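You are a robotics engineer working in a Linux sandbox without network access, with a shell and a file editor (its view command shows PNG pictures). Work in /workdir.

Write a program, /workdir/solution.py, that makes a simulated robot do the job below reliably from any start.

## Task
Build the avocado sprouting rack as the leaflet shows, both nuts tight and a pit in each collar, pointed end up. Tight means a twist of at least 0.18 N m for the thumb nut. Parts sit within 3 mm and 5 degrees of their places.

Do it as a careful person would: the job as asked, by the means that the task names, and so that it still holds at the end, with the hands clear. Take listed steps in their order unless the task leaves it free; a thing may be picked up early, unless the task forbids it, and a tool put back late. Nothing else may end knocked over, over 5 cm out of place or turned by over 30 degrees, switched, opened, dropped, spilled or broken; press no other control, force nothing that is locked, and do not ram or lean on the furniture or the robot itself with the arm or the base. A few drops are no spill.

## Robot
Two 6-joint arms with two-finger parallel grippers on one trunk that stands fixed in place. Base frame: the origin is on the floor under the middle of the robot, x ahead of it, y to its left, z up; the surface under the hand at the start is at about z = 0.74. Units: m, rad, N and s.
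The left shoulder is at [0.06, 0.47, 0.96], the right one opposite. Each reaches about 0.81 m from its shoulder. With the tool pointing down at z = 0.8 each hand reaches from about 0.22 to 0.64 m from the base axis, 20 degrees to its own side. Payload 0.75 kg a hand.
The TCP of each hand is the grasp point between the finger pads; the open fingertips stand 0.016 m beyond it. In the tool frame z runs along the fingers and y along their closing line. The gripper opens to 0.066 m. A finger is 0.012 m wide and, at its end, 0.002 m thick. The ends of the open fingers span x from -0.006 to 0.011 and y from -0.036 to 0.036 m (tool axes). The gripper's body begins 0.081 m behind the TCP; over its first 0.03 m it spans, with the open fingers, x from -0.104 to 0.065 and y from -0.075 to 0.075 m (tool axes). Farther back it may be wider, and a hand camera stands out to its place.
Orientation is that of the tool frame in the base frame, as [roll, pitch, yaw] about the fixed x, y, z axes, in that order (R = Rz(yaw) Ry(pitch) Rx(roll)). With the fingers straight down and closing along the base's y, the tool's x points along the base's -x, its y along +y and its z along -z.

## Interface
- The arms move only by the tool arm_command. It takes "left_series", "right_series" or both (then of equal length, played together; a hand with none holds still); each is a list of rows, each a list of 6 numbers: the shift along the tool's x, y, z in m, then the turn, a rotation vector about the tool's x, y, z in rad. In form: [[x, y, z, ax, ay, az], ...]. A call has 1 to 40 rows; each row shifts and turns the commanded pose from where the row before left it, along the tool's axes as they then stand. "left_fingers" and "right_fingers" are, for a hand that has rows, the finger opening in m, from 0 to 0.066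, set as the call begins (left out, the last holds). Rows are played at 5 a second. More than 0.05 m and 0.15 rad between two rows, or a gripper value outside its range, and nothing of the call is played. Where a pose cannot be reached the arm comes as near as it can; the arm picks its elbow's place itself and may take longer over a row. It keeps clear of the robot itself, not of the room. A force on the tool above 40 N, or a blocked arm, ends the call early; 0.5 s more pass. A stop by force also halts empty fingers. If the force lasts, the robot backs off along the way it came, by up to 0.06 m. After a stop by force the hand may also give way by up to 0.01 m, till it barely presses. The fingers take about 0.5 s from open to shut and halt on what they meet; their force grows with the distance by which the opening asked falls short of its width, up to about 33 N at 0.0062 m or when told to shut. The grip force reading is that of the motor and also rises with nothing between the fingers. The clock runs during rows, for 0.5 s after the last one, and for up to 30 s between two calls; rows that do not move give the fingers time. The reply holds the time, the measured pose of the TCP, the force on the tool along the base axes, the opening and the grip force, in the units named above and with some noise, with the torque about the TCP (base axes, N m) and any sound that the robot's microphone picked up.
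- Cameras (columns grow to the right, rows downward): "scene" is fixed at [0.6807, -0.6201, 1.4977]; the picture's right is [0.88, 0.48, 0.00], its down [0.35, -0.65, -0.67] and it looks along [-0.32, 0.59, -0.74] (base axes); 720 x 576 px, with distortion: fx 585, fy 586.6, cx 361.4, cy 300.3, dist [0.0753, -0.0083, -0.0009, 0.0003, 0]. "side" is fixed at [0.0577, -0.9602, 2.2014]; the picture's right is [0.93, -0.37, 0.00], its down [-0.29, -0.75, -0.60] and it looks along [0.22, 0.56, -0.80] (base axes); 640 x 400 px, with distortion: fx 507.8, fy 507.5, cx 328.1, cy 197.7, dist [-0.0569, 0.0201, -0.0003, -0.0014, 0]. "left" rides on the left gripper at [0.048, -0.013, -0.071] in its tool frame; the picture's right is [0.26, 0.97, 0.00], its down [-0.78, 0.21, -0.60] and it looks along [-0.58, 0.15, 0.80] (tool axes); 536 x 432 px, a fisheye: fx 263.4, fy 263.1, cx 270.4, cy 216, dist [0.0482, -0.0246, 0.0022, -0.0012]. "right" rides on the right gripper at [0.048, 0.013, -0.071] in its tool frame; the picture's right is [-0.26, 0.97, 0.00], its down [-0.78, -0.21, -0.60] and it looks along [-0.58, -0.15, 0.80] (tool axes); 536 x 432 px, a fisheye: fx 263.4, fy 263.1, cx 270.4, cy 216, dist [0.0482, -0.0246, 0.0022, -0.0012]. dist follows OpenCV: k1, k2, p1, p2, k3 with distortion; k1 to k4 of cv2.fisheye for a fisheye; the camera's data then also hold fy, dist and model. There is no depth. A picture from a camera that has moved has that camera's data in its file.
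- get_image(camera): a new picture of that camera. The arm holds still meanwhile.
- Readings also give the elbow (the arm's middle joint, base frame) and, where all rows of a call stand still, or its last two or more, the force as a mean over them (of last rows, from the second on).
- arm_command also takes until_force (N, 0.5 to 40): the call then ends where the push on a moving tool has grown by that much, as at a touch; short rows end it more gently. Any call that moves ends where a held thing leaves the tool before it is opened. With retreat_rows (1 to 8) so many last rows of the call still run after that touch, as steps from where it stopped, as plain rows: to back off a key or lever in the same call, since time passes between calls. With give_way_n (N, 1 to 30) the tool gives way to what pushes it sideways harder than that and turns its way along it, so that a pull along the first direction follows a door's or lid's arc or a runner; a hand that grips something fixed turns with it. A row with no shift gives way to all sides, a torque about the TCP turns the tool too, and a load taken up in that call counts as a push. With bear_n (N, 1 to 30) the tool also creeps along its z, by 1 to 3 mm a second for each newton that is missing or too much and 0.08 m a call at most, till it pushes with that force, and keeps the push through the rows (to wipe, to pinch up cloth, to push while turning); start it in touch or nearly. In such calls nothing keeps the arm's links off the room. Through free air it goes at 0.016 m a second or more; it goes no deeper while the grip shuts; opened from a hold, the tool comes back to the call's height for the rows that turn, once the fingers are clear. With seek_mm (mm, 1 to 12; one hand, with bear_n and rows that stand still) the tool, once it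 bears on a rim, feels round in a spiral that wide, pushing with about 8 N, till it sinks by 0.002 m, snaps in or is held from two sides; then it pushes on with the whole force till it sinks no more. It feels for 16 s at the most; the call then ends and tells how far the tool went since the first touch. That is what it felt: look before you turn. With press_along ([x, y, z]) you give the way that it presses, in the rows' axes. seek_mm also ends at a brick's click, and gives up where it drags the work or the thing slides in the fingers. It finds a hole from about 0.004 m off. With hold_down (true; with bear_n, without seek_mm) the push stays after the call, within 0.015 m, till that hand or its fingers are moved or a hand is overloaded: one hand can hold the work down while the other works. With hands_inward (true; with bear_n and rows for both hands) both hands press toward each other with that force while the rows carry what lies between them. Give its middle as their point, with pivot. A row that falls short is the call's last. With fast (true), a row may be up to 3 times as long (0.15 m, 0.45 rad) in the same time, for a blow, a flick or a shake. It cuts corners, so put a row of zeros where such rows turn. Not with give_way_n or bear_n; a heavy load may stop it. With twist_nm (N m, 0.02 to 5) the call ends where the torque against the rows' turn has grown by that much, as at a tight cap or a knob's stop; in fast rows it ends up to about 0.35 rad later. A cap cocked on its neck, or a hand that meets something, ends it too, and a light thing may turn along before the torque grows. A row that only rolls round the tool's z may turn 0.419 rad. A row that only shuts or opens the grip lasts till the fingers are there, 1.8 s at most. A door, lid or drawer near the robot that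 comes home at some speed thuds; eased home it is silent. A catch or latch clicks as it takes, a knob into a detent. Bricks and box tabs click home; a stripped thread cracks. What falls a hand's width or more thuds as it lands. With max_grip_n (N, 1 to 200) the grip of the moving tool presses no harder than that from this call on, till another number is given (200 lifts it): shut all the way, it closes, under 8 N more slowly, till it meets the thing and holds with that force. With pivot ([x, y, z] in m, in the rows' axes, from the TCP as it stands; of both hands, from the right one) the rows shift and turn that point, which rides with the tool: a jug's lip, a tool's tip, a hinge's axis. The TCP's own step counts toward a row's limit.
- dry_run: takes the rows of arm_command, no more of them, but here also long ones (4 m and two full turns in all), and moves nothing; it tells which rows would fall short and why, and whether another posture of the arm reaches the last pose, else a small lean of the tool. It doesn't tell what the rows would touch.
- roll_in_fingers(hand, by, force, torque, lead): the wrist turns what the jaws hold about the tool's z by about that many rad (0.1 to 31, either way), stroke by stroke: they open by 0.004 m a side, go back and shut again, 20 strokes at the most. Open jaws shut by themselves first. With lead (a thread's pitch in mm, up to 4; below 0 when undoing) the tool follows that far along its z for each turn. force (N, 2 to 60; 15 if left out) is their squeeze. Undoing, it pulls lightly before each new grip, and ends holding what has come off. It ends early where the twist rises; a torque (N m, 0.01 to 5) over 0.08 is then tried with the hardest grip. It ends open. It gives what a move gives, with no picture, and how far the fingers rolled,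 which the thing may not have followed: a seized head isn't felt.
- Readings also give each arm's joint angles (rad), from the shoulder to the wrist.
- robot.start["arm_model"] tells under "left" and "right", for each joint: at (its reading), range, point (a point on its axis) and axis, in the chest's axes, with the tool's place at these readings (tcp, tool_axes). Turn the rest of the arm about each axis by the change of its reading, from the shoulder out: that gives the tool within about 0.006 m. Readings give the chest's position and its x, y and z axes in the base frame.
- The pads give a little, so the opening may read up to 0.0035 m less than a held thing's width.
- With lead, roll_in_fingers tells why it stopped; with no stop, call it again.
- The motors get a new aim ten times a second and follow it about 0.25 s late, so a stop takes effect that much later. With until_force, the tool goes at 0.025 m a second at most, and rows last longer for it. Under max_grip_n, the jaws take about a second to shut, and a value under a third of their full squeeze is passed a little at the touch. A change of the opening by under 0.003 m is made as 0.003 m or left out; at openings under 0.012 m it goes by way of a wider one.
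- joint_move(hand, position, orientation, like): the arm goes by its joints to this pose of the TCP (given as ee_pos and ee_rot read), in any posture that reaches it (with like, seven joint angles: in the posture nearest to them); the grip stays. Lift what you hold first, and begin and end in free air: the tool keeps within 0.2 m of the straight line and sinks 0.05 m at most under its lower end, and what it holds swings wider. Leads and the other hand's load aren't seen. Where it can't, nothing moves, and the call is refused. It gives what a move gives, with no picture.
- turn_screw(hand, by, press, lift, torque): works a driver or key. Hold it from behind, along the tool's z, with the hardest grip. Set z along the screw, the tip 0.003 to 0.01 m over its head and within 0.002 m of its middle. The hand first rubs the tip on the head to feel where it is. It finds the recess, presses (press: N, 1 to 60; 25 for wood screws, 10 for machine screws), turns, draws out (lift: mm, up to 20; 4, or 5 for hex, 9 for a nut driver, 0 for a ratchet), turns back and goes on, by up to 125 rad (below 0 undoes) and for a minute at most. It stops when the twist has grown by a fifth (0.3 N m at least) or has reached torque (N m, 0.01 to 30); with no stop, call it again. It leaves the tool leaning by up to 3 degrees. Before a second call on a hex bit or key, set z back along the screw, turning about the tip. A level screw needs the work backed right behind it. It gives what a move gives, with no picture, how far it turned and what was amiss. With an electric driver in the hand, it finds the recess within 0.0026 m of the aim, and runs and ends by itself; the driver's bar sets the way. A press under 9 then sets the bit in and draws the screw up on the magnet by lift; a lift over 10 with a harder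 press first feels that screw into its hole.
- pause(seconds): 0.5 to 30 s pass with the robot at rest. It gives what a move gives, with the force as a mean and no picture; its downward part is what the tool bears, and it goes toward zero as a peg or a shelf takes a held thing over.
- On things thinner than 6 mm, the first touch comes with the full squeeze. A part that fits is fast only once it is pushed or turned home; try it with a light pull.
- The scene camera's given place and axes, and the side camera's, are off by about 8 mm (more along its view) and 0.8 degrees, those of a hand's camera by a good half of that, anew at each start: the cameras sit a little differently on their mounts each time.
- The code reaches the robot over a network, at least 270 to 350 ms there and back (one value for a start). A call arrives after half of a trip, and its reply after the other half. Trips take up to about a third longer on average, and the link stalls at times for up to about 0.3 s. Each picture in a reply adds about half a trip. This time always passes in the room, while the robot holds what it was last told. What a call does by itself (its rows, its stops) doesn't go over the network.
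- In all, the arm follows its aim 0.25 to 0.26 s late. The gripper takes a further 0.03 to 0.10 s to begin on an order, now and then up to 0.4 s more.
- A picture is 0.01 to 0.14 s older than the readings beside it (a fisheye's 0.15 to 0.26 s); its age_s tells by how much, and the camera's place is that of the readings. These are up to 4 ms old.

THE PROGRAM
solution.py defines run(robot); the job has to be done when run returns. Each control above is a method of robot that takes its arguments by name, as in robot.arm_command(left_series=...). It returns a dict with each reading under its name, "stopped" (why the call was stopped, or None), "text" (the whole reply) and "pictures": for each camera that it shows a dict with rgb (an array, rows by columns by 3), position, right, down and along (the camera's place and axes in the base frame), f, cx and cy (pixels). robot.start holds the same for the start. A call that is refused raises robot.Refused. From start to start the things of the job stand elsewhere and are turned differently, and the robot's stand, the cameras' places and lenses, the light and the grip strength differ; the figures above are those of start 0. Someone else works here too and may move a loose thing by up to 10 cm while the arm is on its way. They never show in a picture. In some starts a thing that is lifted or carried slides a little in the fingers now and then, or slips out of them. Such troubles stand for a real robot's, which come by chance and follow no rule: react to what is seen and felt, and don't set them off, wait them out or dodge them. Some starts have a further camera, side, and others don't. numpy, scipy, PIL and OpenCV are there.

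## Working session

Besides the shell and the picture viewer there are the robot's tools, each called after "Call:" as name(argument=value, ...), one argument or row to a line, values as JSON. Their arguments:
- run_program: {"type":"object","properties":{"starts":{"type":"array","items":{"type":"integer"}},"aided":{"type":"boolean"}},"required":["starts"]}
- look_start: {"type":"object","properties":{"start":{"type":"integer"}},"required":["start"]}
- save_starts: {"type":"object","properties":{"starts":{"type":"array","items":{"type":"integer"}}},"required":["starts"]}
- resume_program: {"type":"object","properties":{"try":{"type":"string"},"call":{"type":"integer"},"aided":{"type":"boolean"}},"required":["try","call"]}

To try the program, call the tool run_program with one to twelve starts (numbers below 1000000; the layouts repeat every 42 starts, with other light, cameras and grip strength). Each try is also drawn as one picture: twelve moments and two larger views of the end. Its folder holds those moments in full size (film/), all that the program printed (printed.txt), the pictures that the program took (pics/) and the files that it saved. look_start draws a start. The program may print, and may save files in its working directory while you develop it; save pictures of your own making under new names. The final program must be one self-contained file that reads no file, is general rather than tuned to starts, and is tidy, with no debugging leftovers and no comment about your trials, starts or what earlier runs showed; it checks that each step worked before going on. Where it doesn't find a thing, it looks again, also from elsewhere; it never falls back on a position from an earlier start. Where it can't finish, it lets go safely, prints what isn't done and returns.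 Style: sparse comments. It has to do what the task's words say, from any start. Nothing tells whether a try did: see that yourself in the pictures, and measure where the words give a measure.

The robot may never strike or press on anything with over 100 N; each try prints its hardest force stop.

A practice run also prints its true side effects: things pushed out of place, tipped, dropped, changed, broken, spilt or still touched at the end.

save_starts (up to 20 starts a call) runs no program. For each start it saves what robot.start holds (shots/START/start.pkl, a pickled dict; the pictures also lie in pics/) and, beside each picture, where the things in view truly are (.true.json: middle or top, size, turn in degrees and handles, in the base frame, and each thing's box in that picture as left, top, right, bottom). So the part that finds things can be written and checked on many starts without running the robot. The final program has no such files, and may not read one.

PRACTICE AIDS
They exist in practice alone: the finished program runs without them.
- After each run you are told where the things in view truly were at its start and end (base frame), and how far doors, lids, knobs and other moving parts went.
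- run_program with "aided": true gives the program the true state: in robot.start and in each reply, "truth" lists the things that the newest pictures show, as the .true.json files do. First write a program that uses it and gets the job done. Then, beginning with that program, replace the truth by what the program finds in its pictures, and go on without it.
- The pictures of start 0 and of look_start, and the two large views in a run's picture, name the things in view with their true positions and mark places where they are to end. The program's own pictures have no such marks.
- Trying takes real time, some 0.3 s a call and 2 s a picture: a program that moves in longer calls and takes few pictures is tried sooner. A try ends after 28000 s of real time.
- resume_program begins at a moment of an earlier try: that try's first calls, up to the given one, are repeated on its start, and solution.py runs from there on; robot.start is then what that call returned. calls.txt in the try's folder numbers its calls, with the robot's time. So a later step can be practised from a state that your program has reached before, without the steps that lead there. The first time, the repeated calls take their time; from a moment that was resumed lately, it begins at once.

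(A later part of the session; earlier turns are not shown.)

```bash
cd /workdir && cat src/d_view.py src/e_slam.py src/f_shapes.py src/f_shapez.py
```

```text
# ---------------------------------------------------------------- pictures

# Sections of a finger in the tool frame: z, x from, x to, and y from, y to beyond half the opening.
FINGER = np.array([[15.7, -1.5, 8.3, -0.2, 2], [0, -7, 11.3, 1.4, 8.5], [-15, -12.5, 14.3, 2.9, 15],
                   [-27, -18, 16.5, 4.1, 20], [-38, -28, 24.5, 5.3, 25], [-48, -28, 24, 6.3, 28],
                   [-73, -23, 19, 7, 30]]) * MM
FINGER_EDGES = np.array([[[-1.5, -0.17, 15.7], [-19.8, 4.96, -34.3]], [[0, -0.17, 15.7], [6.7, -0.17, 15.7]],
                         [[8.24, 1.93, 15.7], [14.25, 15, -14.3]]]) * MM


def finger_corners(width):
    """Corners of both fingers' sections: (finger, section, corner, xyz)."""
    one = FINGER[:, [[1, 3, 0], [1, 4, 0], [2, 4, 0], [2, 3, 0]]] + [0, width / 2, 0]
    return np.array([one, one * [1, -1, 1]])


class View:
    """A hand camera's picture with its lens and its pose."""

    def __init__(self, picture, arm):
        self.rgb = np.ascontiguousarray(picture["rgb"], np.float32)
        self.focal = np.array([picture["f"], picture["fy"]])
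        self.middle = np.array([picture["cx"], picture["cy"]])
        self.dist = picture["dist"]
        self.hand, self.width, self.white = arm.hand, arm.width, arm.white
        q = inverse(arm.hand, camera_reading(picture) @ arm.errors.nominal_mount.inv, arm.q)
        self.q = arm.q if q is None else q
        self.pose = arm.errors.camera(self.q)
        self.blocked = arm.rig.arms[OTHER[arm.hand]].body
        self.mask(arm.errors.mount)

    def stretch(self, angle):
        k, a2 = self.dist, angle * angle
        return 1 + a2 * (k[0] + a2 * (k[1] + a2 * (k[2] + a2 * k[3])))

    def pixels(self, local):
        r = np.hypot(local[..., 0], local[..., 1]) + 1e-12
        angle = np.arctan2(r, local[..., 2])
        return self.middle + self.focal * local[..., :2] * (angle * self.stretch(np.minimum(angle, 1.4)) / r)[..., None]

    def project(self, points):
        return self.pixels((points - self.pose.p) @ self.pose.R)

    def rays(self, pixels):
        xy = (pixels - self.middle) / self.focal
        r = angle = norm(xy) + 1e-12
        for _ in range(6):
            angle = r / self.stretch(angle)
        return np.concatenate([xy * (np.sin(angle) / r)[..., None], np.cos(angle)[..., None]], -1)

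    def mask(self, mount, margin=3):
        """Marks the pixels that show neither the fingers nor the lens's dark corners."""
        free = np.zeros(self.rgb.shape[:2], np.uint8)
        cv2.circle(free, np.int32(self.middle), int(1.09 * self.focal[0]), 1, -1)
        corners = finger_corners(self.width)
        rings = np.concatenate([corners, (corners + np.roll(corners, 1, 2)) / 2], 2)
        for finger in self.pixels(mount.inv @ rings):
            for pair in zip(finger, finger[1:]):
                cv2.fillConvexPoly(free, cv2.convexHull(np.int32(np.concatenate(pair) + 0.5)), 0)
        free[-25:] = 0
        self.free = cv2.erode(free, np.ones((2 * margin + 1,) * 2, np.uint8), borderValue=0)

    def shows(self, pixels):
        at = np.clip(pixels + 0.5, 0, np.array(self.free.shape[::-1]) - 1).astype(int)
        return self.free[at[..., 1], at[..., 0]] > 0

    def colours(self, pixels):
        flat = np.float32(pixels).reshape(-1, 2)
        rows = np.resize(flat, (len(flat) // 256 + 1, 256, 2))
        colours = cv2.remap(self.rgb, rows, None, cv2.INTER_LINEAR).reshape(-1, 3)
        return colours[:len(flat)].reshape(*pixels.shape[:-1], 3)


class Edges:
    """The contrast across the picture of a model's edges, up to some pixels to either side."""

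    def __init__(self, view, points, tangents, reach):
        self.view, self.points, self.reach = view, points, reach
        self.at = view.project(points)
        moved = (view.project(points[:, None] + 1e-5 * np.eye(3)) - self.at[:, None]) / 1e-5
        along = unit(np.einsum("nij,ni->nj", moved, tangents))
        self.across = along[:, ::-1] * [1, -1]
        self.slopes = np.einsum("nij,nj->ni", moved, self.across)
        line = self.at[:, None] + np.arange(-reach - 2, reach + 3)[:, None] * self.across[:, None]
        strip = view.colours(line[:, :, None] + np.array([-1.5, 0, 1.5])[:, None] * along[:, None, None]).mean(2)
        self.contrast = norm(strip[:, 2:] - strip[:, :-2]) / (norm(strip).mean(1, keepdims=True) + 40)

    def by_pose(self, origin):
        return np.hstack([self.slopes, np.cross(self.points - origin, self.slopes)])

    def nearest(self):
        """Offset in pixels and strength, from 0 to 1, of the likeliest edge for each point."""
        before, here, after = self.contrast[:, :-2], self.contrast[:, 1:-1], self.contrast[:, 2:]
        offsets = np.arange(-self.reach, self.reach + 1)
        strength = (here >= before) * (here > after) * here ** 2 / (here ** 2 + 0.06 ** 2)
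        best = np.arange(len(here)), (strength * np.sqrt(here) * np.exp(-2 * (offsets / self.reach) ** 2)).argmax(1)
        a, b, c = before[best], here[best], after[best]
        return offsets[best[1]] + np.clip((c - a) / (2 * (2 * b - a - c) + 1e-9), -0.5, 0.5), strength[best]


def finger_equations(view, mount, reach):
    """Normal equations in the camera's seat from the outlines of the open fingers."""
    view.pose = mount
    lines = np.concatenate([(FINGER_EDGES + [0, view.width / 2, 0]) * [1, s, 1] for s in (1, -1)])
    points = np.linspace(lines[:, 0], lines[:, 1], 14)[1:-1].reshape(-1, 3)
    edges = Edges(view, points, np.tile(lines[:, 1] - lines[:, 0], (12, 1)), reach)
    offset, strength = edges.nearest()
    J, weight = edges.by_pose(mount.p), strength / (0.35 ** 2 + (2 * offset / reach) ** 2)
    return J.T * weight @ J, J.T @ (weight * offset)


# ---------------------------------------------------------------- self-calibration

POSE_NOISE = np.array([0.3 * MM] * 3 + [0.08 * DEG] * 3)


def features(view):
    grey = (255 * (cv2.cvtColor(view.rgb, cv2.COLOR_RGB2GRAY) / 255) ** 0.7).astype(np.uint8)
    sift = cv2.SIFT_create(900, contrastThreshold=0.012, edgeThreshold=8, enable_precise_upscale=True)
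    points, looks = sift.detectAndCompute(grey, cv2.erode(view.free, np.ones((25, 25), np.uint8)))
    if not points:
        return np.zeros((0, 3)), np.zeros((0, 128), np.float32)
    return view.rays(np.array([p.pt for p in points])), np.sqrt(looks / (looks.sum(1, keepdims=True) + 1e-6))


def matches(a, b):
    if min(len(a), len(b)) < 10:
        return np.zeros((2, 0), int)
    distance = np.sqrt(np.maximum(2 - 2 * a @ b.T, 0))
    best, two = distance.argmin(1), np.partition(distance, 1, axis=1)
    good = np.flatnonzero((two[:, 0] < 0.8 * two[:, 1]) & (distance.argmin(0)[best] == np.arange(len(a))))
    return np.array([good, best[good]])


def sight_errors(R, p, rays, points):
    """Angles between rays and the points they should meet, with slopes by camera pose and by point."""
    side = unit(np.cross(rays, [0.0, 1.0, 0.0]))
    across = np.einsum("nij,nkj->nki", R, np.stack([side, np.cross(rays, side)], 1))
    offset = points - p
    by_point = across / norm(offset)[:, None, None]
    by_pose = np.concatenate([-by_point, np.cross(across, unit(offset)[:, None])], 2)
    return np.einsum("nki,ni->nk", by_point, offset), by_pose, by_point


class Calibration:
    """Finds both arms' errors, and landmarks in the room, from pictures taken all over the table."""

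    def __init__(self, views, errors):
        self.views, self.errors = views, errors
        self.noise = np.zeros((len(views), 6))
        self.fingers = {hand: self.blend([v for v in views if v.hand == hand]) for hand in SIDE}
        self.rays, self.looks = zip(*map(features, views))
        self.follow(self.align_pairs())
        self.adjust()
        for view in views:
            view.mask(errors[view.hand].mount)

    @staticmethod
    def blend(views):
        """A picture in which only the dark fingers stay sharp."""
        view = copy.copy(views[0])
        view.rgb = np.float32(np.percentile([v.rgb for v in views], 80, axis=0))
        return view

    def cameras(self):
        for view, noise in zip(self.views, self.noise):
            view.pose = self.errors[view.hand].camera(view.q).plus(noise)
        return np.array([v.pose.R for v in self.views]), np.array([v.pose.p for v in self.views])

    def update(self, normal, gradient, reach=0):
        """One Gauss-Newton step from normal equations in the camera poses; returns their change."""
        n, k = len(self.views), len(ArmErrors.SPREAD)
        slopes = np.hstack([np.zeros((6 * n, 2 * k)), np.eye(6 * n)])
        for i, view in enumerate(self.views):
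            first = k * list(SIDE).index(view.hand)
            slopes[6 * i:6 * i + 6, first:first + k] = self.errors[view.hand].camera_slopes(view.q)
        spread = np.concatenate([self.errors[h].spread for h in SIDE] + [np.tile(POSE_NOISE, n)])
        now = np.concatenate([self.errors[h].x - self.errors[h].expected for h in SIDE] + [self.noise.ravel()])
        normal, gradient = slopes.T @ normal @ slopes + np.diag(spread ** -2), slopes.T @ gradient + now / spread ** 2
        for i, hand in enumerate(SIDE if reach else ()):
            seat = slice(i * k + k - 6, i * k + k)
            more = finger_equations(self.fingers[hand], self.errors[hand].mount, reach)
            normal[seat, seat] += more[0]
            gradient[seat] += more[1]
        step = -spread * np.linalg.solve(normal * spread * spread[:, None], gradient * spread)
        for i, hand in enumerate(SIDE):
            self.errors[hand].x += step[i * k:i * k + k]
        self.noise += step[2 * k:].reshape(n, 6)
        return (slopes @ step).reshape(n, 6)

    def align_pairs(self):
        """Makes matched rays meet; returns the matches that do."""
        n = len(self.views)
        pairs = [(i, j, matches(self.looks[i], self.looks[j])) for i in range(n) for j in range(i)
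                 if 0.02 < norm(self.views[i].pose.p - self.views[j].pose.p) < 0.4]
        pairs = [pair for pair in pairs if pair[2].shape[1] >= 12]
        for scale in np.geomspace(0.05, 0.002, 9):
            R, p = self.cameras()
            normal, gradient, good = np.zeros((6 * n, 6 * n)), np.zeros(6 * n), []
            for i, j, (a, b) in pairs:
                u, v = self.rays[i][a] @ R[i].T, self.rays[j][b] @ R[j].T
                length, line = norm(p[j] - p[i]), unit(p[j] - p[i])
                error = np.cross(u, v) @ line
                shift = (np.cross(u, v) - error[:, None] * line) / length
                J = np.hstack([-shift, np.cross(u, np.cross(v, line)), shift, np.cross(v, np.cross(line, u))])
                weight = 0.3 / (scale ** 2 + error ** 2)
                at = np.r_[6 * i:6 * i + 6, 6 * j:6 * j + 6]
                normal[np.ix_(at, at)] += J.T * weight @ J
                gradient[at] += J.T @ (weight * error)
                good += [((i, x), (j, y)) for x, y in zip(a[abs(error) < scale * 1.5], b[abs(error) < scale * 1.5])]
            self.update(normal, gradient)
        return good

    def follow(self, good):
        """Joins matches into landmarks that at least three pictures show."""
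        groups = {}
        for a, b in good:
            first, second = groups.setdefault(a, {a}), groups.setdefault(b, {b})
            if first is not second and not {i for i, _ in first} & {i for i, _ in second}:
                first |= second
                groups.update(dict.fromkeys(second, first))
        R, p = self.cameras()
        points, seen = [], []
        for group in {id(g): g for g in groups.values() if len(g) >= 3}.values():
            views = [i for i, _ in group]
            rays = np.array([R[i] @ self.rays[i][k] for i, k in group])
            across = np.eye(3) - rays[:, :, None] * rays[:, None]
            if np.linalg.eigvalsh(across.sum(0))[0] > 0.02:
                point = np.linalg.solve(across.sum(0), np.einsum("nij,nj->i", across, p[views]))
                if norm(unit(point - p[views]) - rays).max() < 0.02:
                    seen += [(i, k, len(points)) for i, k in group]
                    points.append(point)
        if len(points) < 60:
            raise Failed("the hand cameras show too little to calibrate the arms")
        self.points, self.seen = np.array(points), np.array(seen)

    def adjust(self):
        view, _, point = self.seen.T
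        rays = np.array([self.rays[i][k] for i, k, _ in self.seen])
        n, m = len(self.views), len(self.points)
        for reach in (0, 0, 0, 20, 12, 6, 3, 3):
            R, p = self.cameras()
            error, by_pose, by_point = sight_errors(R[view], p[view], rays, self.points[point])
            weight = 1 / (0.0015 ** 2 + (error ** 2).sum(1))
            J = np.concatenate([by_pose, by_point, error[..., None]], 2)
            blocks = np.einsum("n,nki,nkj->nij", weight, J, J)
            own, shared, mixed = np.zeros((n, 10, 10)), np.zeros((m, 10, 10)), np.zeros((m, n, 6, 3))
            np.add.at(own, view, blocks)
            np.add.at(shared, point, blocks)
            mixed[point, view] = blocks[:, :6, 6:9]
            mixed = mixed.reshape(m, 6 * n, 3)
            loose = np.linalg.inv(shared[:, 6:9, 6:9] + np.eye(3))
            carried = mixed @ loose
            normal = block_diag(*own[:, :6, :6]) - np.tensordot(carried, mixed, ([0, 2], [0, 2]))
            gradient = own[:, :6, 9].ravel() - np.einsum("mik,mk->i", carried, shared[:, 6:9, 9])
            change = self.update(normal, gradient, reach).ravel()
            self.points -= np.einsum("mij,mj->mi", loose, shared[:, 6:9, 9] + change @ mixed)
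        self.cameras()
        self.error, self.loose = norm(error), loose


# ---------------------------------------------------------------- shapes

class Sweep:
    """A solid or a hole whose section, round, square or a board's, grows by a margin that changes with height."""

    def __init__(self, section, profile, x=0.0, hole=False):
        self.section, self.x, self.hole = section, x * MM, hole
        self.margin, self.z = np.array(profile, float).T * MM
        self.board = None if isinstance(section, str) else np.array(section, float) * MM

    def ring(self):
        if self.board is not None:
            half = np.vstack([self.board[::-1], self.board * [-1, 1]])
            points = np.vstack([half, -half])
            a = unit(np.roll(points, -1, 0) - points)[:, ::-1] * [1, -1]
            b = np.roll(a, 1, 0)
            return points, (a + b) / (1 + (a * b).sum(1))[:, None]
        if self.section == "square":
            return np.zeros((4, 2)), np.array([[1.0, 1], [-1, 1], [-1, -1], [1, -1]])
        a = np.linspace(0, 2 * np.pi, 48, endpoint=False)
        return np.zeros((48, 2)), np.c_[np.cos(a), np.sin(a)] * 1.001

    def edges(self):
        """Both ends of each edge and the normals of the faces that meet in it."""
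        points, outward = self.ring()
        flat = points + outward * self.margin[:, None, None] + [self.x, 0]
        corners = np.dstack([flat, np.broadcast_to(self.z[:, None], flat.shape[:2])])
        onward = np.roll(corners, -1, 1)
        faces = unit(np.cross(onward[:-1] - corners[1:], onward[1:] - corners[:-1])) * (-1 if self.hole else 1)
        cap = np.broadcast_to(UP, faces[:1].shape)
        capped = np.concatenate([-cap, faces, cap])
        rings = np.stack([corners, onward, capped[:-1], capped[1:]], 2)
        seams = np.stack([corners[:-1], corners[1:], faces, np.roll(faces, 1, 1)], 2)
        return np.concatenate([rings, seams]).reshape(-1, 4, 3)

    def distance(self, points):
        x, y, z = abs(points[..., 0] - self.x), abs(points[..., 1]), points[..., 2]
        if self.board is not None:
            side = np.maximum(y - np.interp(x, *self.board.T), x - self.board[-1, 0])
        else:
            side = np.maximum(x, y) if self.section == "square" else np.hypot(x, y)
        side = side - np.interp(z, self.z, self.margin)
        ends = np.maximum(self.z[0] - z, z - self.z[-1])
        if self.hole:
            return np.maximum(side, ends - MM)
        return np.hypot(np.maximum(side, 0), np.maximum(ends, 0)) + np.minimum(np.maximum(side, ends), 0)


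class Shape:
    """A part, standing on z = 0, with points along all its edges."""

    def __init__(self, *sweeps, spacing=2 * MM):
        self.sweeps = sweeps
        edges = np.concatenate([s.edges() for s in sweeps])
        length = norm(edges[:, 1] - edges[:, 0])
        count = np.ceil(length / spacing).astype(int)
        a, b, *normals = np.repeat(edges, count, 0).transpose(1, 0, 2)
        share = np.concatenate([(np.arange(n) + 0.5) / n for n in count])
        self.points, self.tangents, self.normals = a + share[:, None] * (b - a), unit(b - a), np.array(normals)
        self.lengths = np.repeat(length / count, count)
        self.sharp = (self.normals[0] * self.normals[1]).sum(1) < np.cos(35 * DEG)
        self.box = np.array([self.points.min(0), self.points.max(0)])
        self.height = self.box[1, 2]
        self.hull = self.points[np.unique(self.points // (6 * MM), axis=0, return_index=True)[1]]
        inside = np.random.default_rng(0).uniform(*self.box, (3000, 3))
        self.inside = inside[self.distance(inside) < -MM][:100]

    def distance(self, points, holes=True):
        d = np.min([s.distance(points) for s in self.sweeps if not s.hole], 0)
        return np.max([d] + [-s.distance(points) for s in self.sweeps if s.hole and holes], 0)

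    def outline(self, eye):
        """Indices of the points on creases that face the eye and on the silhouette."""
        front = np.einsum("kni,ni->kn", self.normals, eye - self.points) > 0
        return np.flatnonzero((front[0] != front[1]) | (self.sharp & front[0]))

    def hides(self, points, eye):
        rays, enter, leave = crossing(self.box, points, eye)
        hidden = enter < leave
        steps = enter[hidden, None] + (leave - enter)[hidden, None] * np.linspace(0, 1, 20) ** 1.5
        hidden[hidden] = (self.distance(points[hidden, None] + steps[..., None] * rays[hidden, None]) < -0.25 * MM).any(1)
        return hidden


def crossing(box, points, eye):
    """The rays from points to the eye, and where they enter and leave a box."""
    rays = unit(eye - points)
    bounds = (box[:, None] - points) / (rays + 1e-12)
    return rays, np.maximum(bounds.min(0).max(1), 1.2 * MM), np.minimum(bounds.max(0).min(1), norm(eye - points))


class Gripper:
    """A gripper's bulk at an opening in mm: boxes, and points on them with the room that each needs."""

    BODY = np.array([[[-22, -77, -97], [30, 77, -73]], [[30, -32, -100], [66, 32, -69]], [[-104, -28, -138], [-60, 28, -94]],
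                     [[-60, -25, -133], [20, 25, -97]], [[-45, -45, -245], [45, 45, -132]]]) * MM

    def __init__(self, opening):
        corners = finger_corners(opening * MM)
        rings = np.linspace(corners[:, :-1], corners[:, 1:], 4, axis=2)
        slices = np.concatenate([rings[:, :, :-1], rings[:, :, 1:]], 3).reshape(-1, 8, 3)
        self.boxes = np.concatenate([self.BODY, np.stack([slices.min(1), slices.max(1)], 1)])
        self.box = np.array([self.boxes.min((0, 1)), self.boxes.max((0, 1))])
        points = [np.linspace(rings, np.roll(rings, 1, 3), 3, endpoint=False).reshape(-1, 3)]
        for low, high in self.BODY:
            inside = np.stack(np.meshgrid(*(np.linspace(a, b, 2 + int((b - a) / 0.016)) for a, b in zip(low, high))), -1)
            points.append(inside[((inside == low) | (inside == high)).any(-1)])
        self.points = np.concatenate(points)
        self.room = np.interp(self.points[:, 2], [-0.07, -0.02, 0.01], [7 * MM, 1.5 * MM, 0])

    def distance(self, points):
        beyond = np.maximum(self.boxes[:, 0] - points[:, None], points[:, None] - self.boxes[:, 1])
        return norm(np.maximum(beyond, 0)).min(1)

    def hides(self, points, eye):
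        return np.any([np.less(*crossing(box + [[-1.5 * MM], [1.5 * MM]], points, eye)[1:]) for box in self.boxes], 0)


gripper = functools.cache(Gripper)


SLOTS = np.array([-99, -33, 33, 99])
SOCKETS = np.array([-152, 152])

# In mm, as the cameras see them: chamfers are left out.
BASE = Shape(Sweep([(164, 39), (168.2, 37.9), (171.3, 34.8), (172.4, 30.6)], [(0, 0), (0, 20.7)]),
             *(Sweep("round", [(23.5, 18), (23.5, 20.7)], x, hole=True) for x in SLOTS),
             *(Sweep("square", [(7.5, 5.5), (7.5, 20.7)], x, hole=True) for x in SOCKETS))
RAIL = Shape(Sweep([(118, 29.9), (140, 14.9), (166, 14.9), (170, 10.8)], [(0, 0.5), (0, 10.6)]),
             *(Sweep("round", [(23, 0.5), (23, 10.6)], x, hole=True) for x in SLOTS),
             *(Sweep("round", [(3.3, 0.5), (3.3, 10.6)], x, hole=True) for x in SOCKETS))
POST = Shape(Sweep("square", [(6.8, 0.3), (6.8, 15), (9.8, 15), (9.8, 74.3)]), Sweep("round", [(2.5, 74.3), (2.5, 96)]))
HOLDER = Shape(Sweep([(60, 20), (60.1, 19.9)], [(0, -4), (0, 15)]))
NUT = Shape(Sweep("round", [(8.3, 0), (8.3, 7.2), (12.2, 7.2), (12.2, 19.7)]), Sweep("round", [(3.1, 0), (3.1, 19.7)], hole=True))
VASE = Shape(Sweep("round", [(21.9, 0), (21.9, 109.7)]), Sweep("round", [(19.5, 5), (19.5, 109.7)], hole=True))
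COLLAR = Shape(Sweep("round", [(17.4, 0), (17.4, 8.2), (27.5, 8.2), (27.5, 19.6)]),
               Sweep("round", [(12.7, 0), (12.7, 10), (21.2, 19.6)], hole=True))
PIT = Shape(Sweep("round", [(7, 0), (12.4, 2.5), (15.5, 7), (17.1, 12), (17.5, 18), (16.6, 25), (13.6, 32), (9.2, 38.5),
                            (4.8, 42.5), (1, 44.5)]))
```

```bash
cd /workdir && cat src/g_fit.py src/h_find.py
```

```text
# ---------------------------------------------------------------- fitting shapes to pictures

DICE = np.random.default_rng(0).normal(size=(1500, 6)) * np.linspace(0, 1.3, 1500)[:, None]


def spread(shift, angle, frame=np.eye(3), lever=np.zeros(3)):
    """Square root of a pose's covariance, from spreads in mm and degrees along a frame's axes and about a pivot."""
    root = np.kron(np.eye(2), frame) * np.r_[np.ones(3) * shift * MM, np.ones(3) * angle * DEG]
    root[:3] += np.cross(root[3:], lever, axis=0)
    return root


class Thing:
    def __init__(self, kind, shape, pose):
        self.kind, self.shape, self.pose = kind, shape, pose
        self.support = self.seen = 0.0
        self.seat = None

    @property
    def middle(self):
        return self.pose @ self.shape.box.mean(0)

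    def distance(self, points):
        return self.shape.distance(self.pose.inv @ points)

    def hides(self, points, eye):
        return self.shape.hides(self.pose.inv @ points, self.pose.inv @ eye)

    def outline(self, view, others=(), most=260):
        """Points and tangents, in its own frame, of the edges that a view should show."""
        shape, eye = self.shape, self.pose.inv @ view.pose.p
        at = shape.outline(eye)
        at = at[view.shows(view.project(self.pose @ shape.points[at]))]
        rays = eye - shape.points[at]
        pixels = view.focal[0] * shape.lengths[at] * norm(np.cross(shape.tangents[at], rays)) / norm(rays) ** 2
        at = at[np.diff(np.cumsum(pixels) // max(2.5, pixels.sum() / most), prepend=0) > 0]
        for thing in [self, view.blocked] + [t for t in others if t is not self]:
            at = at[~thing.hides(self.pose @ shape.points[at], view.pose.p)]
        return shape.points[at], shape.tangents[at]

    def edges(self, view, outline, reach):
        return Edges(view, self.pose @ outline[0], outline[1] @ self.pose.R.T, reach)

    def outlines(self, views, others):
        found = [(view, self.outline(view, others)) for view in views]
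        return [(view, outline) for view, outline in found if len(outline[0]) >= 6]


def search(thing, views, root, others=()):
    """Moves a thing to where its edges best meet those in the pictures, trying poses all over the given spread."""
    start = thing.pose
    for scale in (1, 0.5, 0.22, 0.1):
        trials = scale * DICE @ root.T
        score = -0.5 * (np.linalg.solve(root, (trials + thing.pose.minus(start)).T) ** 2).sum(0)
        for view, outline in thing.outlines(views, others):
            outline = [o[::1 + len(o) // 130] for o in outline]
            shifts = thing.edges(view, outline, 1).by_pose(thing.pose.p) @ trials.T
            size = np.percentile(abs(shifts[:, -100:]), 70)
            reach = int(min(3 * size + 3, 60))
            contrast = thing.edges(view, outline, reach).contrast
            merit = cv2.GaussianBlur(contrast ** 2 / (contrast ** 2 + 0.12 ** 2), (0, 1), max(0.6, size / 7))
            merit = np.pad(merit - merit.mean(1, keepdims=True), ((0, 0), (1, 1)))
            at = np.clip(shifts + reach + 2.5, 0, 2 * reach + 4).astype(int)
            score += 0.7 * np.take_along_axis(merit, at, 1).sum(0)
        thing.pose = thing.pose.plus(trials[score.argmax()])


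def refine(roots, views, others=()):
    """Fits things, each within its spread, to the edges; all views but the first may give way a little."""
    bodies = list(roots) + list(views)
    before = [b.pose for b in bodies]
    loose = [*roots.values(), spread(0.01, 0.01), *[spread(0.8, 0.15)] * (len(views) - 1)]
    prior = block_diag(*[np.linalg.inv(root @ root.T) for root in loose])
    for reach in (6, 4, 3, 3, 3):
        if reach != 4:
            outlines = {thing: thing.outlines(views, others) for thing in roots}
        normal, gradient = prior.copy(), prior @ np.concatenate([b.pose.minus(p) for b, p in zip(bodies, before)])
        for i, thing in enumerate(roots):
            thing.support = thing.seen = 0
            for view, outline in outlines[thing]:
                edges = thing.edges(view, outline, reach)
                offset, strength = edges.nearest()
                J = np.hstack([edges.by_pose(thing.pose.p), -edges.by_pose(view.pose.p)])
                weight = 0.3 * strength / (0.4 ** 2 + (1.5 * offset / reach) ** 2) / (1 + (offset / reach) ** 2 * 4)
                at = np.r_[6 * i + np.arange(6), 6 * bodies.index(view) + np.arange(6)]
                normal[np.ix_(at, at)] += J.T * weight @ J
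                gradient[at] -= J.T @ (weight * offset)
                thing.support += (strength * np.exp(-offset ** 2)).sum()
                thing.seen += len(offset)
            thing.support /= max(thing.seen, 1)
        for body, step in zip(bodies, np.linalg.solve(normal, -gradient).reshape(-1, 6)):
            body.pose = body.pose.plus(step)


# ---------------------------------------------------------------- finding things

# Each material's range of tones (log red/green, log blue/green, log green, all against the table's), and its blur.
TONES = {"table": ((0, 0, 0.1), (0.02, 0, -0.3), 0.04),
         "base": ((0.12, -0.08, -0.6), (0.14, -0.1, -1.2), 0.05),
         "rail": ((0.36, -0.23, -0.6), (0.5, -0.39, -1.3), 0.045),
         "post": ((0.43, -0.56, -0.45), (0.51, -0.7, -0.85), 0.045),
         "nut": ((0.38, -0.9, 0), (0.5, -1.5, -0.8), 0.16),
         "vase": ((-0.3, -0.3, -0.9), (0.08, -0.5, -0.7), 0.17),
         "pit": ((0.52, -0.47, -0.6), (0.59, -0.63, -1.1), 0.045),
         "red": ((0.8, -0.2, -0.7), (1.5, -0.55, -1.5), 0.15),
         "blue": ((0, 0.27, -0.5), (-0.45, 0.58, -1.15), 0.11),
         "yellow": ((0.33, -0.9, 0), (0.4, -2.2, -0.4), 0.14),
         "white": ((0.13, -0.1, 0.3), (0.17, -0.15, 0.1), 0.045)}
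COLLARS = ("yellow", "blue", "white", "red")
SHAPES = {"base": BASE, "rail": RAIL, "post": POST, "nut": NUT, "vase": VASE, "pit": PIT, **dict.fromkeys(COLLARS, COLLAR)}
CELL = 2.5 * MM


def grid(low, high, z, cell=CELL):
    x, y = np.meshgrid(np.arange(low[0], high[0], cell), np.arange(low[1], high[1], cell), indexing="ij")
    return np.dstack([x, y, np.full_like(x, z)])


def table_colour(views):
    points = grid((0.38, -0.2), (0.62, 0.2), TABLE, 0.01).reshape(-1, 3)
    colours = np.concatenate([v.colours(v.project(points))[v.shows(v.project(points))] for v in views])
    blue = colours[:, 2] - colours[:, 0] / 2
    return np.median(colours[blue > np.median(blue)], 0)


def likeness(kind, points, views, others=(), slack=1):
    """How much, from 0 to 1, the pictures show a material at each point."""
    a, b, blur = TONES[kind]
    scale = np.array([blur, blur, 0.25]) * slack
    flat = points.reshape(-1, 3)
    total, count = np.zeros(len(flat)), np.full(len(flat), 0.1)
    for view in views:
        offset = flat - view.pose.p
        at = np.flatnonzero((offset @ view.pose.R[:, 2] > 0.4 * norm(offset)) & (norm(offset) < 0.45))
        pixels = view.project(flat[at])
        shown = view.shows(pixels)
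        for thing in others:
            shown[shown] = ~thing.hides(flat[at[shown]], view.pose.p)
        at = at[shown]
        light = np.log((view.colours(pixels[shown]) + 8) / (view.white + 8))
        tone, line = (light[:, [0, 2, 1]] - light[:, 1:2] * [1, 1, 0] - a) / scale, np.subtract(b, a) / scale
        miss = tone - np.clip(tone @ line / (line @ line), 0, 1)[:, None] * line
        weight = (0.25 / np.maximum(norm(offset[at]), 0.15)) ** 2
        total[at] += weight * np.exp(-0.5 * (miss ** 2).sum(1))
        count[at] += weight
    return (total / count).reshape(points.shape[:-1])


def stances(kind, fallen=False):
    """The ways a thing can rest on z = 0."""
    shape = SHAPES[kind]
    if kind in ("base", "rail"):
        return [upright((0, 0, 0), a * DEG) for a in range(-180, 0, 4)]
    if not fallen:
        return [upright((0, 0, 0), a * DEG) for a in range(0, 90 if kind == "post" else 1, 15)]
    side = Pose((-shape.height / 2, 0, shape.box[1, 0]), rot_y(np.pi / 2))
    return [upright((0, 0, 0), a * DEG) @ side for a in range(0, 360, 15)] + [Pose((0, 0, shape.height), rot_y(np.pi))]


def candidates(kind, poses, views, low, high, count):
    """The poses, shifted over a part of the table, at which a thing's colour fills its shape and ends there."""
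    shape, maps, scores = SHAPES[kind], {}, []
    for pose in poses:
        corners = pose @ shape.points[::5]
        bottom, top = corners[:, 2].min(), corners[:, 2].max()
        radius = (abs(corners[:, :2]).max(0) // CELL + 6) * CELL
        score, levels = 1, (0.8,) if top - bottom < 0.03 else (0.08, 0.5, 0.92) if top > 0.845 else (0.3, 0.7)
        for z in (round(bottom + share * (top - bottom), 3) for share in levels):
            if z not in maps:
                maps[z] = likeness(kind, grid(low, high, z), views)
            distance = shape.distance(pose.inv @ grid(-radius, radius + CELL / 2, z), holes=kind != "vase")
            inside, around = distance < 0, (distance > 3 * MM) & (distance < 12 * MM)
            pattern = inside / inside.sum() - around / around.sum()
            score = score * np.maximum(cv2.filter2D(maps[z], -1, pattern, borderType=cv2.BORDER_CONSTANT), 0) ** (1 / len(levels))
        scores.append(score)
    best, which, found = np.max(scores, 0), np.argmax(scores, 0), []
    places = grid(low, high, 0)
    while len(found) < count and best.max() > 0.04:
        at = np.unravel_index(best.argmax(), best.shape)
        found.append((best[at], poses[which[at]].shifted(places[at])))
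        best[norm(places - places[at]) < max(0.018, shape.box[1, 1])] = 0
    return found


def nearest(views, point, count=8):
    """Copies of the closest views that show a point."""
    showing = [view for view in views if view.shows(view.project(point))]
    return [copy.copy(view) for view in sorted(showing, key=lambda view: norm(view.pose.p - point))[:count]]


def is_there(thing, views, others):
    """Whether the last fit met the thing's edges and the pictures show its colour there."""
    thing.tint = likeness(thing.kind, thing.pose @ thing.shape.inside, views, [t for t in others if t is not thing], 2)
    thing.tint = np.sort(thing.tint)[len(thing.tint) // 2:].mean()
    return thing.seen >= 25 and thing.support > 0.35 and thing.tint > 0.15


def find(kind, poses, views, low, high, others, count=1):
    """Up to so many things of a kind, apart from the ones that are known."""
    found = []
    for _, pose in candidates(kind, poses, views, low, high, 2 * count + 6):
        known, tries = others + found, []
        for yaw in (0, 30, -30) if kind == "post" and pose.lean < 0.5 else (0,):
            thing = Thing(kind, SHAPES[kind], Pose(pose.p, rot_z(yaw * DEG) @ pose.R))
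            close, lever = nearest(views, thing.middle), thing.pose.p - thing.middle
            if close and not overlaps(thing, known):
                tilt = 0.5 if pose.lean < 0.5 else 5
                search(thing, close, spread([7, 7, 4], [tilt, tilt, 8], lever=lever), known)
                refine({thing: spread(3, [2 * tilt, 2 * tilt, 3], lever=lever)}, close, known)
                if is_there(thing, close, known) and not overlaps(thing, known):
                    tries.append(thing)
        found += sorted(tries, key=lambda t: -t.support)[:1]
        if len(found) == count:
            break
    return found


def overlaps(thing, others):
    points = thing.pose @ thing.shape.inside
    return any((other.shape.distance(other.pose.inv @ points, holes=other.shape in (BASE, RAIL)) < 0).mean() > 0.35
               for other in others if other is not thing)
```

```bash
cd /workdir && cat src/i_scene.py src/j_plan.py
```

```text
# ---------------------------------------------------------------- the scene

PARTS = {"base": 1, "rail": 1, **dict.fromkeys(COLLARS, 1), "pit": 4, "vase": 4, "post": 2, "nut": 2}
BENCH = np.array([[0.2, -0.62], [0.76, 0.54]])


class Scene:
    """What is known about the table: its height and bare places, the parts, and whatever else stands on it."""

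    def __init__(self):
        self.things, self.table, self.clutter, self.bare = [], TABLE, None, None

    def of(self, kind):
        return [thing for thing in self.things if thing.kind == kind]

    def missing(self):
        return {kind: count - len(self.of(kind)) for kind, count in PARTS.items() if len(self.of(kind)) < count}

    def discover(self, views):
        for kind, count in self.missing().items():
            poses = [pose.shifted(UP * (TABLE + 4 * MM)) for pose in stances(kind)]
            self.things += find(kind, poses, views, *BENCH, self.things, count)

    def map(self, views, landmarks):
        self.table = self.of("base")[0].pose.p[2] - 0.3 * MM
        a, b = (post.pose for post in self.of("post"))
        if abs(norm(b.p - a.p) - 0.08) < 4 * MM and min(a.p[2], b.p[2]) > self.table + 6 * MM:
            self.things.append(Thing("holder", HOLDER, upright((a.p + b.p) / 2, np.arctan2(*(b.p - a.p)[1::-1]))))
        apart = np.min([t.shape.distance(t.pose.inv @ landmarks, holes=False) for t in self.things], 0) > 0.015
        high = landmarks[apart & (landmarks[:, 2] > self.table + 0.025) & (landmarks[:, 0] > 0.35)]
        self.clutter = KDTree(high[KDTree(high).query(high, 4)[0][:, -1] < 0.04])
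        bare = cv2.blur(likeness("table", grid(*BENCH, self.table), views), (3, 3)) > 0.35
        self.bare = cv2.distanceTransform(np.pad(np.uint8(bare), 1), cv2.DIST_L2, 5)[1:-1, 1:-1] * CELL

    def clearance(self, points, room=0, without=(), also=()):
        """The least distance, up to 4 cm, from points to anything."""
        gap = np.minimum(points[:, 2] - self.table, 0.04)
        if self.clutter is not None:
            gap = np.minimum(gap, self.clutter.query(points, distance_upper_bound=0.06)[0] - 0.015)
        for thing in [t for t in self.things if t not in without] + list(also):
            local = thing.pose.inv @ points
            near = (abs(local - np.clip(local, *thing.shape.box)) < 0.04).all(1)
            if near.any():
                gap[near] = np.minimum(gap[near], thing.shape.distance(local[near]))
        return (gap - room).min()

    def spots(self, thing, count=4):
        """Bare places that lie as close as can be to both shoulders."""
        places, found = grid(*BENCH, self.table)[self.bare > thing.shape.box[1, 0] + 0.018], []
        for other in self.things:
            if other is not thing and len(places):
                places = places[other.distance(places + UP * 0.01) > thing.shape.box[1, 0] + 0.025]
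        while len(found) < count and len(places):
            far = np.max([norm(places - shoulder(hand)) for hand in SIDE], 0)
            found.append(places[(np.maximum(far, 0.6) + 0.2 * abs(places[:, 0] - 0.35) + 0.1 * abs(places[:, 1])).argmin()])
            places = places[norm(places - found[-1]) > 0.04]
        return found


class Seat:
    """Where a part goes in the rack, given as a point of each thing that bears it."""

    def __init__(self, base, anchors, depth, aim):
        self.base, self.anchors, self.supports = base, anchors, list(anchors)
        self.depth, self.aim = depth * MM, aim * MM

    @property
    def pose(self):
        points = [thing.pose @ (np.array(point) * MM) for thing, point in self.anchors.items()]
        along = self.base.pose.R.T @ (points[-1] - points[0])
        yaw = np.arctan2(along[1], along[0]) if norm(along) > 0.1 else 0
        return Pose(np.mean(points, 0), self.base.pose.R @ rot_z(yaw))


class Spot:
    """A place on the table where a part waits for the other hand, or for a better hold."""

    supports, depth, aim = (), 0, 3 * MM

    def __init__(self, pose):
        self.pose = pose


# ---------------------------------------------------------------- planning

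REACH = 0.59
PAD = np.array([3.2, 0, 10.7]) * MM
NEVER = 1e3

Grip = collections.namedtuple("Grip", "height opening force ways")
GRIPS = {POST: Grip(42, 36, 200, 4), RAIL: Grip(9.5, 36, 200, 1), NUT: Grip(15.5, 42, 15, 24),
         VASE: Grip(96, 60, 15, 24), COLLAR: Grip(17, 66, 15, 24), PIT: Grip(22, 52, 15, 24)}


def holds(shape):
    """Tool poses in a part's frame, one of each kind that its symmetry tells apart."""
    places = [(x, side) for x in (-66, 0, 66) for side in (-90, 90)] if shape is RAIL else [(0, 0)]
    pad = PAD * [0, 1, 1] if shape is NUT else PAD
    return [tool_pose(np.array([x, 0, GRIPS[shape].height]) * MM, heading * DEG, tilt * DEG) @ Pose(-pad)
            for x, heading in places for tilt in (0, 10, 20, 30, 40)]


def strain(hand, pose):
    """The cost of an arm's posture: stretched, near a joint's end, or with a straight wrist."""
    q = inverse(hand, pose)
    reach = norm(pose.p - pose.R[:, 2] * HAND - shoulder(hand))
    if q is None or reach > REACH:
        return NEVER
    room = min(*(q - Q_LOW), *(Q_HIGH - q), q[4] - 0.15, 2 - abs(q[3]))
    return NEVER if room < 0.1 else (max(reach - 0.56, 0) / 0.025) ** 2 + (max(0.5 - room, 0) / 0.25) ** 2 + 0.04 * q[5] ** 2


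def within_reach(hand, pose):
    """The pose, drawn towards the shoulder as far as the arm's length asks."""
    wrist = pose.p - pose.R[:, 2] * HAND - shoulder(hand)
    beyond = norm(wrist[:2]) - np.sqrt(max((REACH + 2 * MM) ** 2 - wrist[2] ** 2, 0))
    return pose.shifted(-unit(wrist * [1, 1, 0]) * max(beyond, 0))


class Planner:
    def __init__(self, scene):
        self.scene = scene

    def best_turn(self, hand, thing, pose, hold, lift):
        """The cheapest of the turns about its axis with which a hold reaches a part at a pose, and its cost."""
        grip = GRIPS[thing.shape]
        turns = [upright((0, 0, 0), a) for a in np.arange(grip.ways) * 2 * np.pi / grip.ways]
        tools = [pose @ turned @ hold for turned in turns]
        costs = [max(strain(hand, tool), strain(hand, tool.shifted(UP * lift))) + ((np.pi - tool.lean) / 0.6) ** 2 for tool in tools]
        best, bulk = (NEVER, None), gripper(grip.opening)
        for i in np.argsort(costs):
            if costs[i] >= best[0]:
                break
            gap = self.scene.clearance(tools[i] @ bulk.points, bulk.room, [thing])
            if gap > 1.2 * MM:
                best = min(best, (costs[i] + 3 * (max(0.012 - gap, 0) / 0.008) ** 2, turns[i]), key=lambda b: b[0])
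        return best

    def taking(self, hand, thing, pose, hold):
        return self.best_turn(hand, thing, pose, hold, 0.025)

    def setting(self, hand, thing, seat, hold):
        return self.best_turn(hand, thing, seat.pose, hold, seat.depth + 0.012)

    def stops(self, thing, seat):
        """The seat itself, and places to set a part down on the way, each with the cost of the way on."""
        finals = [(self.setting(hand, thing, seat, hold)[0], hand, hold) for hand in SIDE for hold in holds(thing.shape)]
        finals = sorted((f for f in finals if f[0] < NEVER), key=lambda f: f[0])[:4]
        stops = [(0, seat)]
        for spot in (Spot(Pose(place, seat.pose.R)) for place in self.scene.spots(thing)):
            costs = [cost + self.taking(hand, thing, spot.pose, hold)[0] for cost, hand, hold in finals]
            stops.append((4 + min(costs, default=NEVER), spot))
        return [stop for stop in stops if stop[0] < NEVER]

    def delivery(self, hand, thing, hold, stops, limit=NEVER):
        """The cost of the best stop for a part that is held so, the stop, and the part's turn there."""
        best = (limit, None, None)
        for onward, stop in sorted(stops, key=lambda s: s[0]):
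            if onward < best[0]:
                cost, turned = self.setting(hand, thing, stop, hold)
                best = min(best, (cost + onward, stop, turned), key=lambda b: b[0])
        return best

    def pick(self, thing, stops):
        """The hand, and its pose in the part's frame, with which the way to the seat costs least."""
        best = (NEVER, None, None)
        for hand in SIDE:
            for hold in holds(thing.shape):
                cost, turned = self.taking(hand, thing, thing.pose, hold)
                if cost < best[0]:
                    cost += self.delivery(hand, thing, hold, stops, best[0] - cost)[0] + 1e-6
                    best = min(best, (cost, hand, turned @ hold), key=lambda b: b[0])
        if best[1] is None:
            raise Failed(f"no hand can bring the {thing.kind} to its place")
        return best

    def route(self, arm, goal, other):
        """Joint angles that lead up, across and down to a pose."""
        points, room = arm.bulk()
        obstacles = dict(without=[arm.held], also=[other.body])
        best = (-NEVER, None)
        near = norm(goal.p - arm.pose.p) < 0.03 and norm(goal.minus(arm.pose)[3:]) < 0.2
        for level in (0, 0.135, 0.16, 0.19, 0.22, 0.1, 0.07)[0 if near else 1:]:
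            ends = []
            for pose in (arm.pose, goal):
                rise = max(self.scene.table + level - (pose @ points)[:, 2].min(), 0)
                ups = [within_reach(arm.hand, pose.shifted(UP * z)) for z in np.linspace(0, rise, 1 + int(rise / 0.02 + 0.9))]
                ends.append([arm.errors.joints(up, None) for up in ups])
            if any(q is None for end in ends for q in end):
                continue
            ends[0] = [arm.q] + ends[0][1:]
            across = np.linspace(ends[0][-1], ends[1][-1], 2 + int(abs(ends[0][-1] - ends[1][-1]) @ [12, 9, 7, 4, 4, 4]))
            path = [*ends[0], *across[1:-1], *ends[1][::-1]]
            gaps = np.array([self.scene.clearance(arm.errors.tool(q) @ points, room, **obstacles) for q in path])
            steps = np.arange(len(path))
            wanted = np.minimum(0.016, np.minimum(gaps[0] + 4 * MM * steps, gaps[-1] + 4 * MM * steps[::-1]) - 2 * MM)
            if (gaps - wanted).min() > best[0] and gaps[1:].min() > min(gaps[0], MM):
                best = (gaps - wanted).min(), path[1:]
            if best[0] >= 0:
                break
        if best[1] is None:
            raise Failed(f"the {arm.hand} hand finds no free way")
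        say(f'    route {arm.hand} level {level} slack {best[0] / MM:.0f} rows {len(path)}')  # dev
        return best[1]

    def viewpoint(self, arm, points, subjects=(), hands=(), eyes=(), slope=30):
        """A tool pose from which the hand camera sees points from close by, and across the lines from other eyes."""
        mount, centre, options = arm.errors.mount, points.mean(0), []
        for dip, droop in itertools.product((15, 30, 45, 60), (-15, 0, 15)):
            level = tool_pose((0, 0, 0), 0, (54 - dip + droop) * DEG).R
            aim = np.arctan2(*(level @ mount.R[:, 2])[1::-1])
            for bearing, distance in itertools.product(np.arange(0, 360, 20) * DEG, (0.15, 0.18, 0.22, 0.28)):
                sight, R = rot_z(bearing) @ rot_y(dip * DEG)[:, 0], rot_z(bearing - aim) @ level
                pose = Pose(centre - distance * sight - R @ mount.p, R)
                alike = sum((sight @ unit(centre - eye)) ** 2 for eye in eyes)
                cost = strain(arm.hand, pose) + distance / 0.05 + ((dip - slope) / 20) ** 2 + abs(droop) / 40 + 4 * alike
                options.append((cost, pose))
        best, bulk = (NEVER, None), gripper(66)
        for cost, pose in sorted(options, key=lambda o: o[0]):
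            if cost >= best[0]:
                break
            if self.scene.clearance(pose @ bulk.points, bulk.room, also=hands) > 0.018:
                blocks = [t for t in self.scene.things if t not in subjects] + list(hands[:1])
                hidden = np.any([t.hides(points, pose @ mount.p) for t in blocks], 0).mean()
                best = min(best, (cost + 10 * hidden, pose), key=lambda b: b[0])
        if best[1] is None:
            raise Failed(f"the {arm.hand} hand finds no place to look from")
        return best[1]
```

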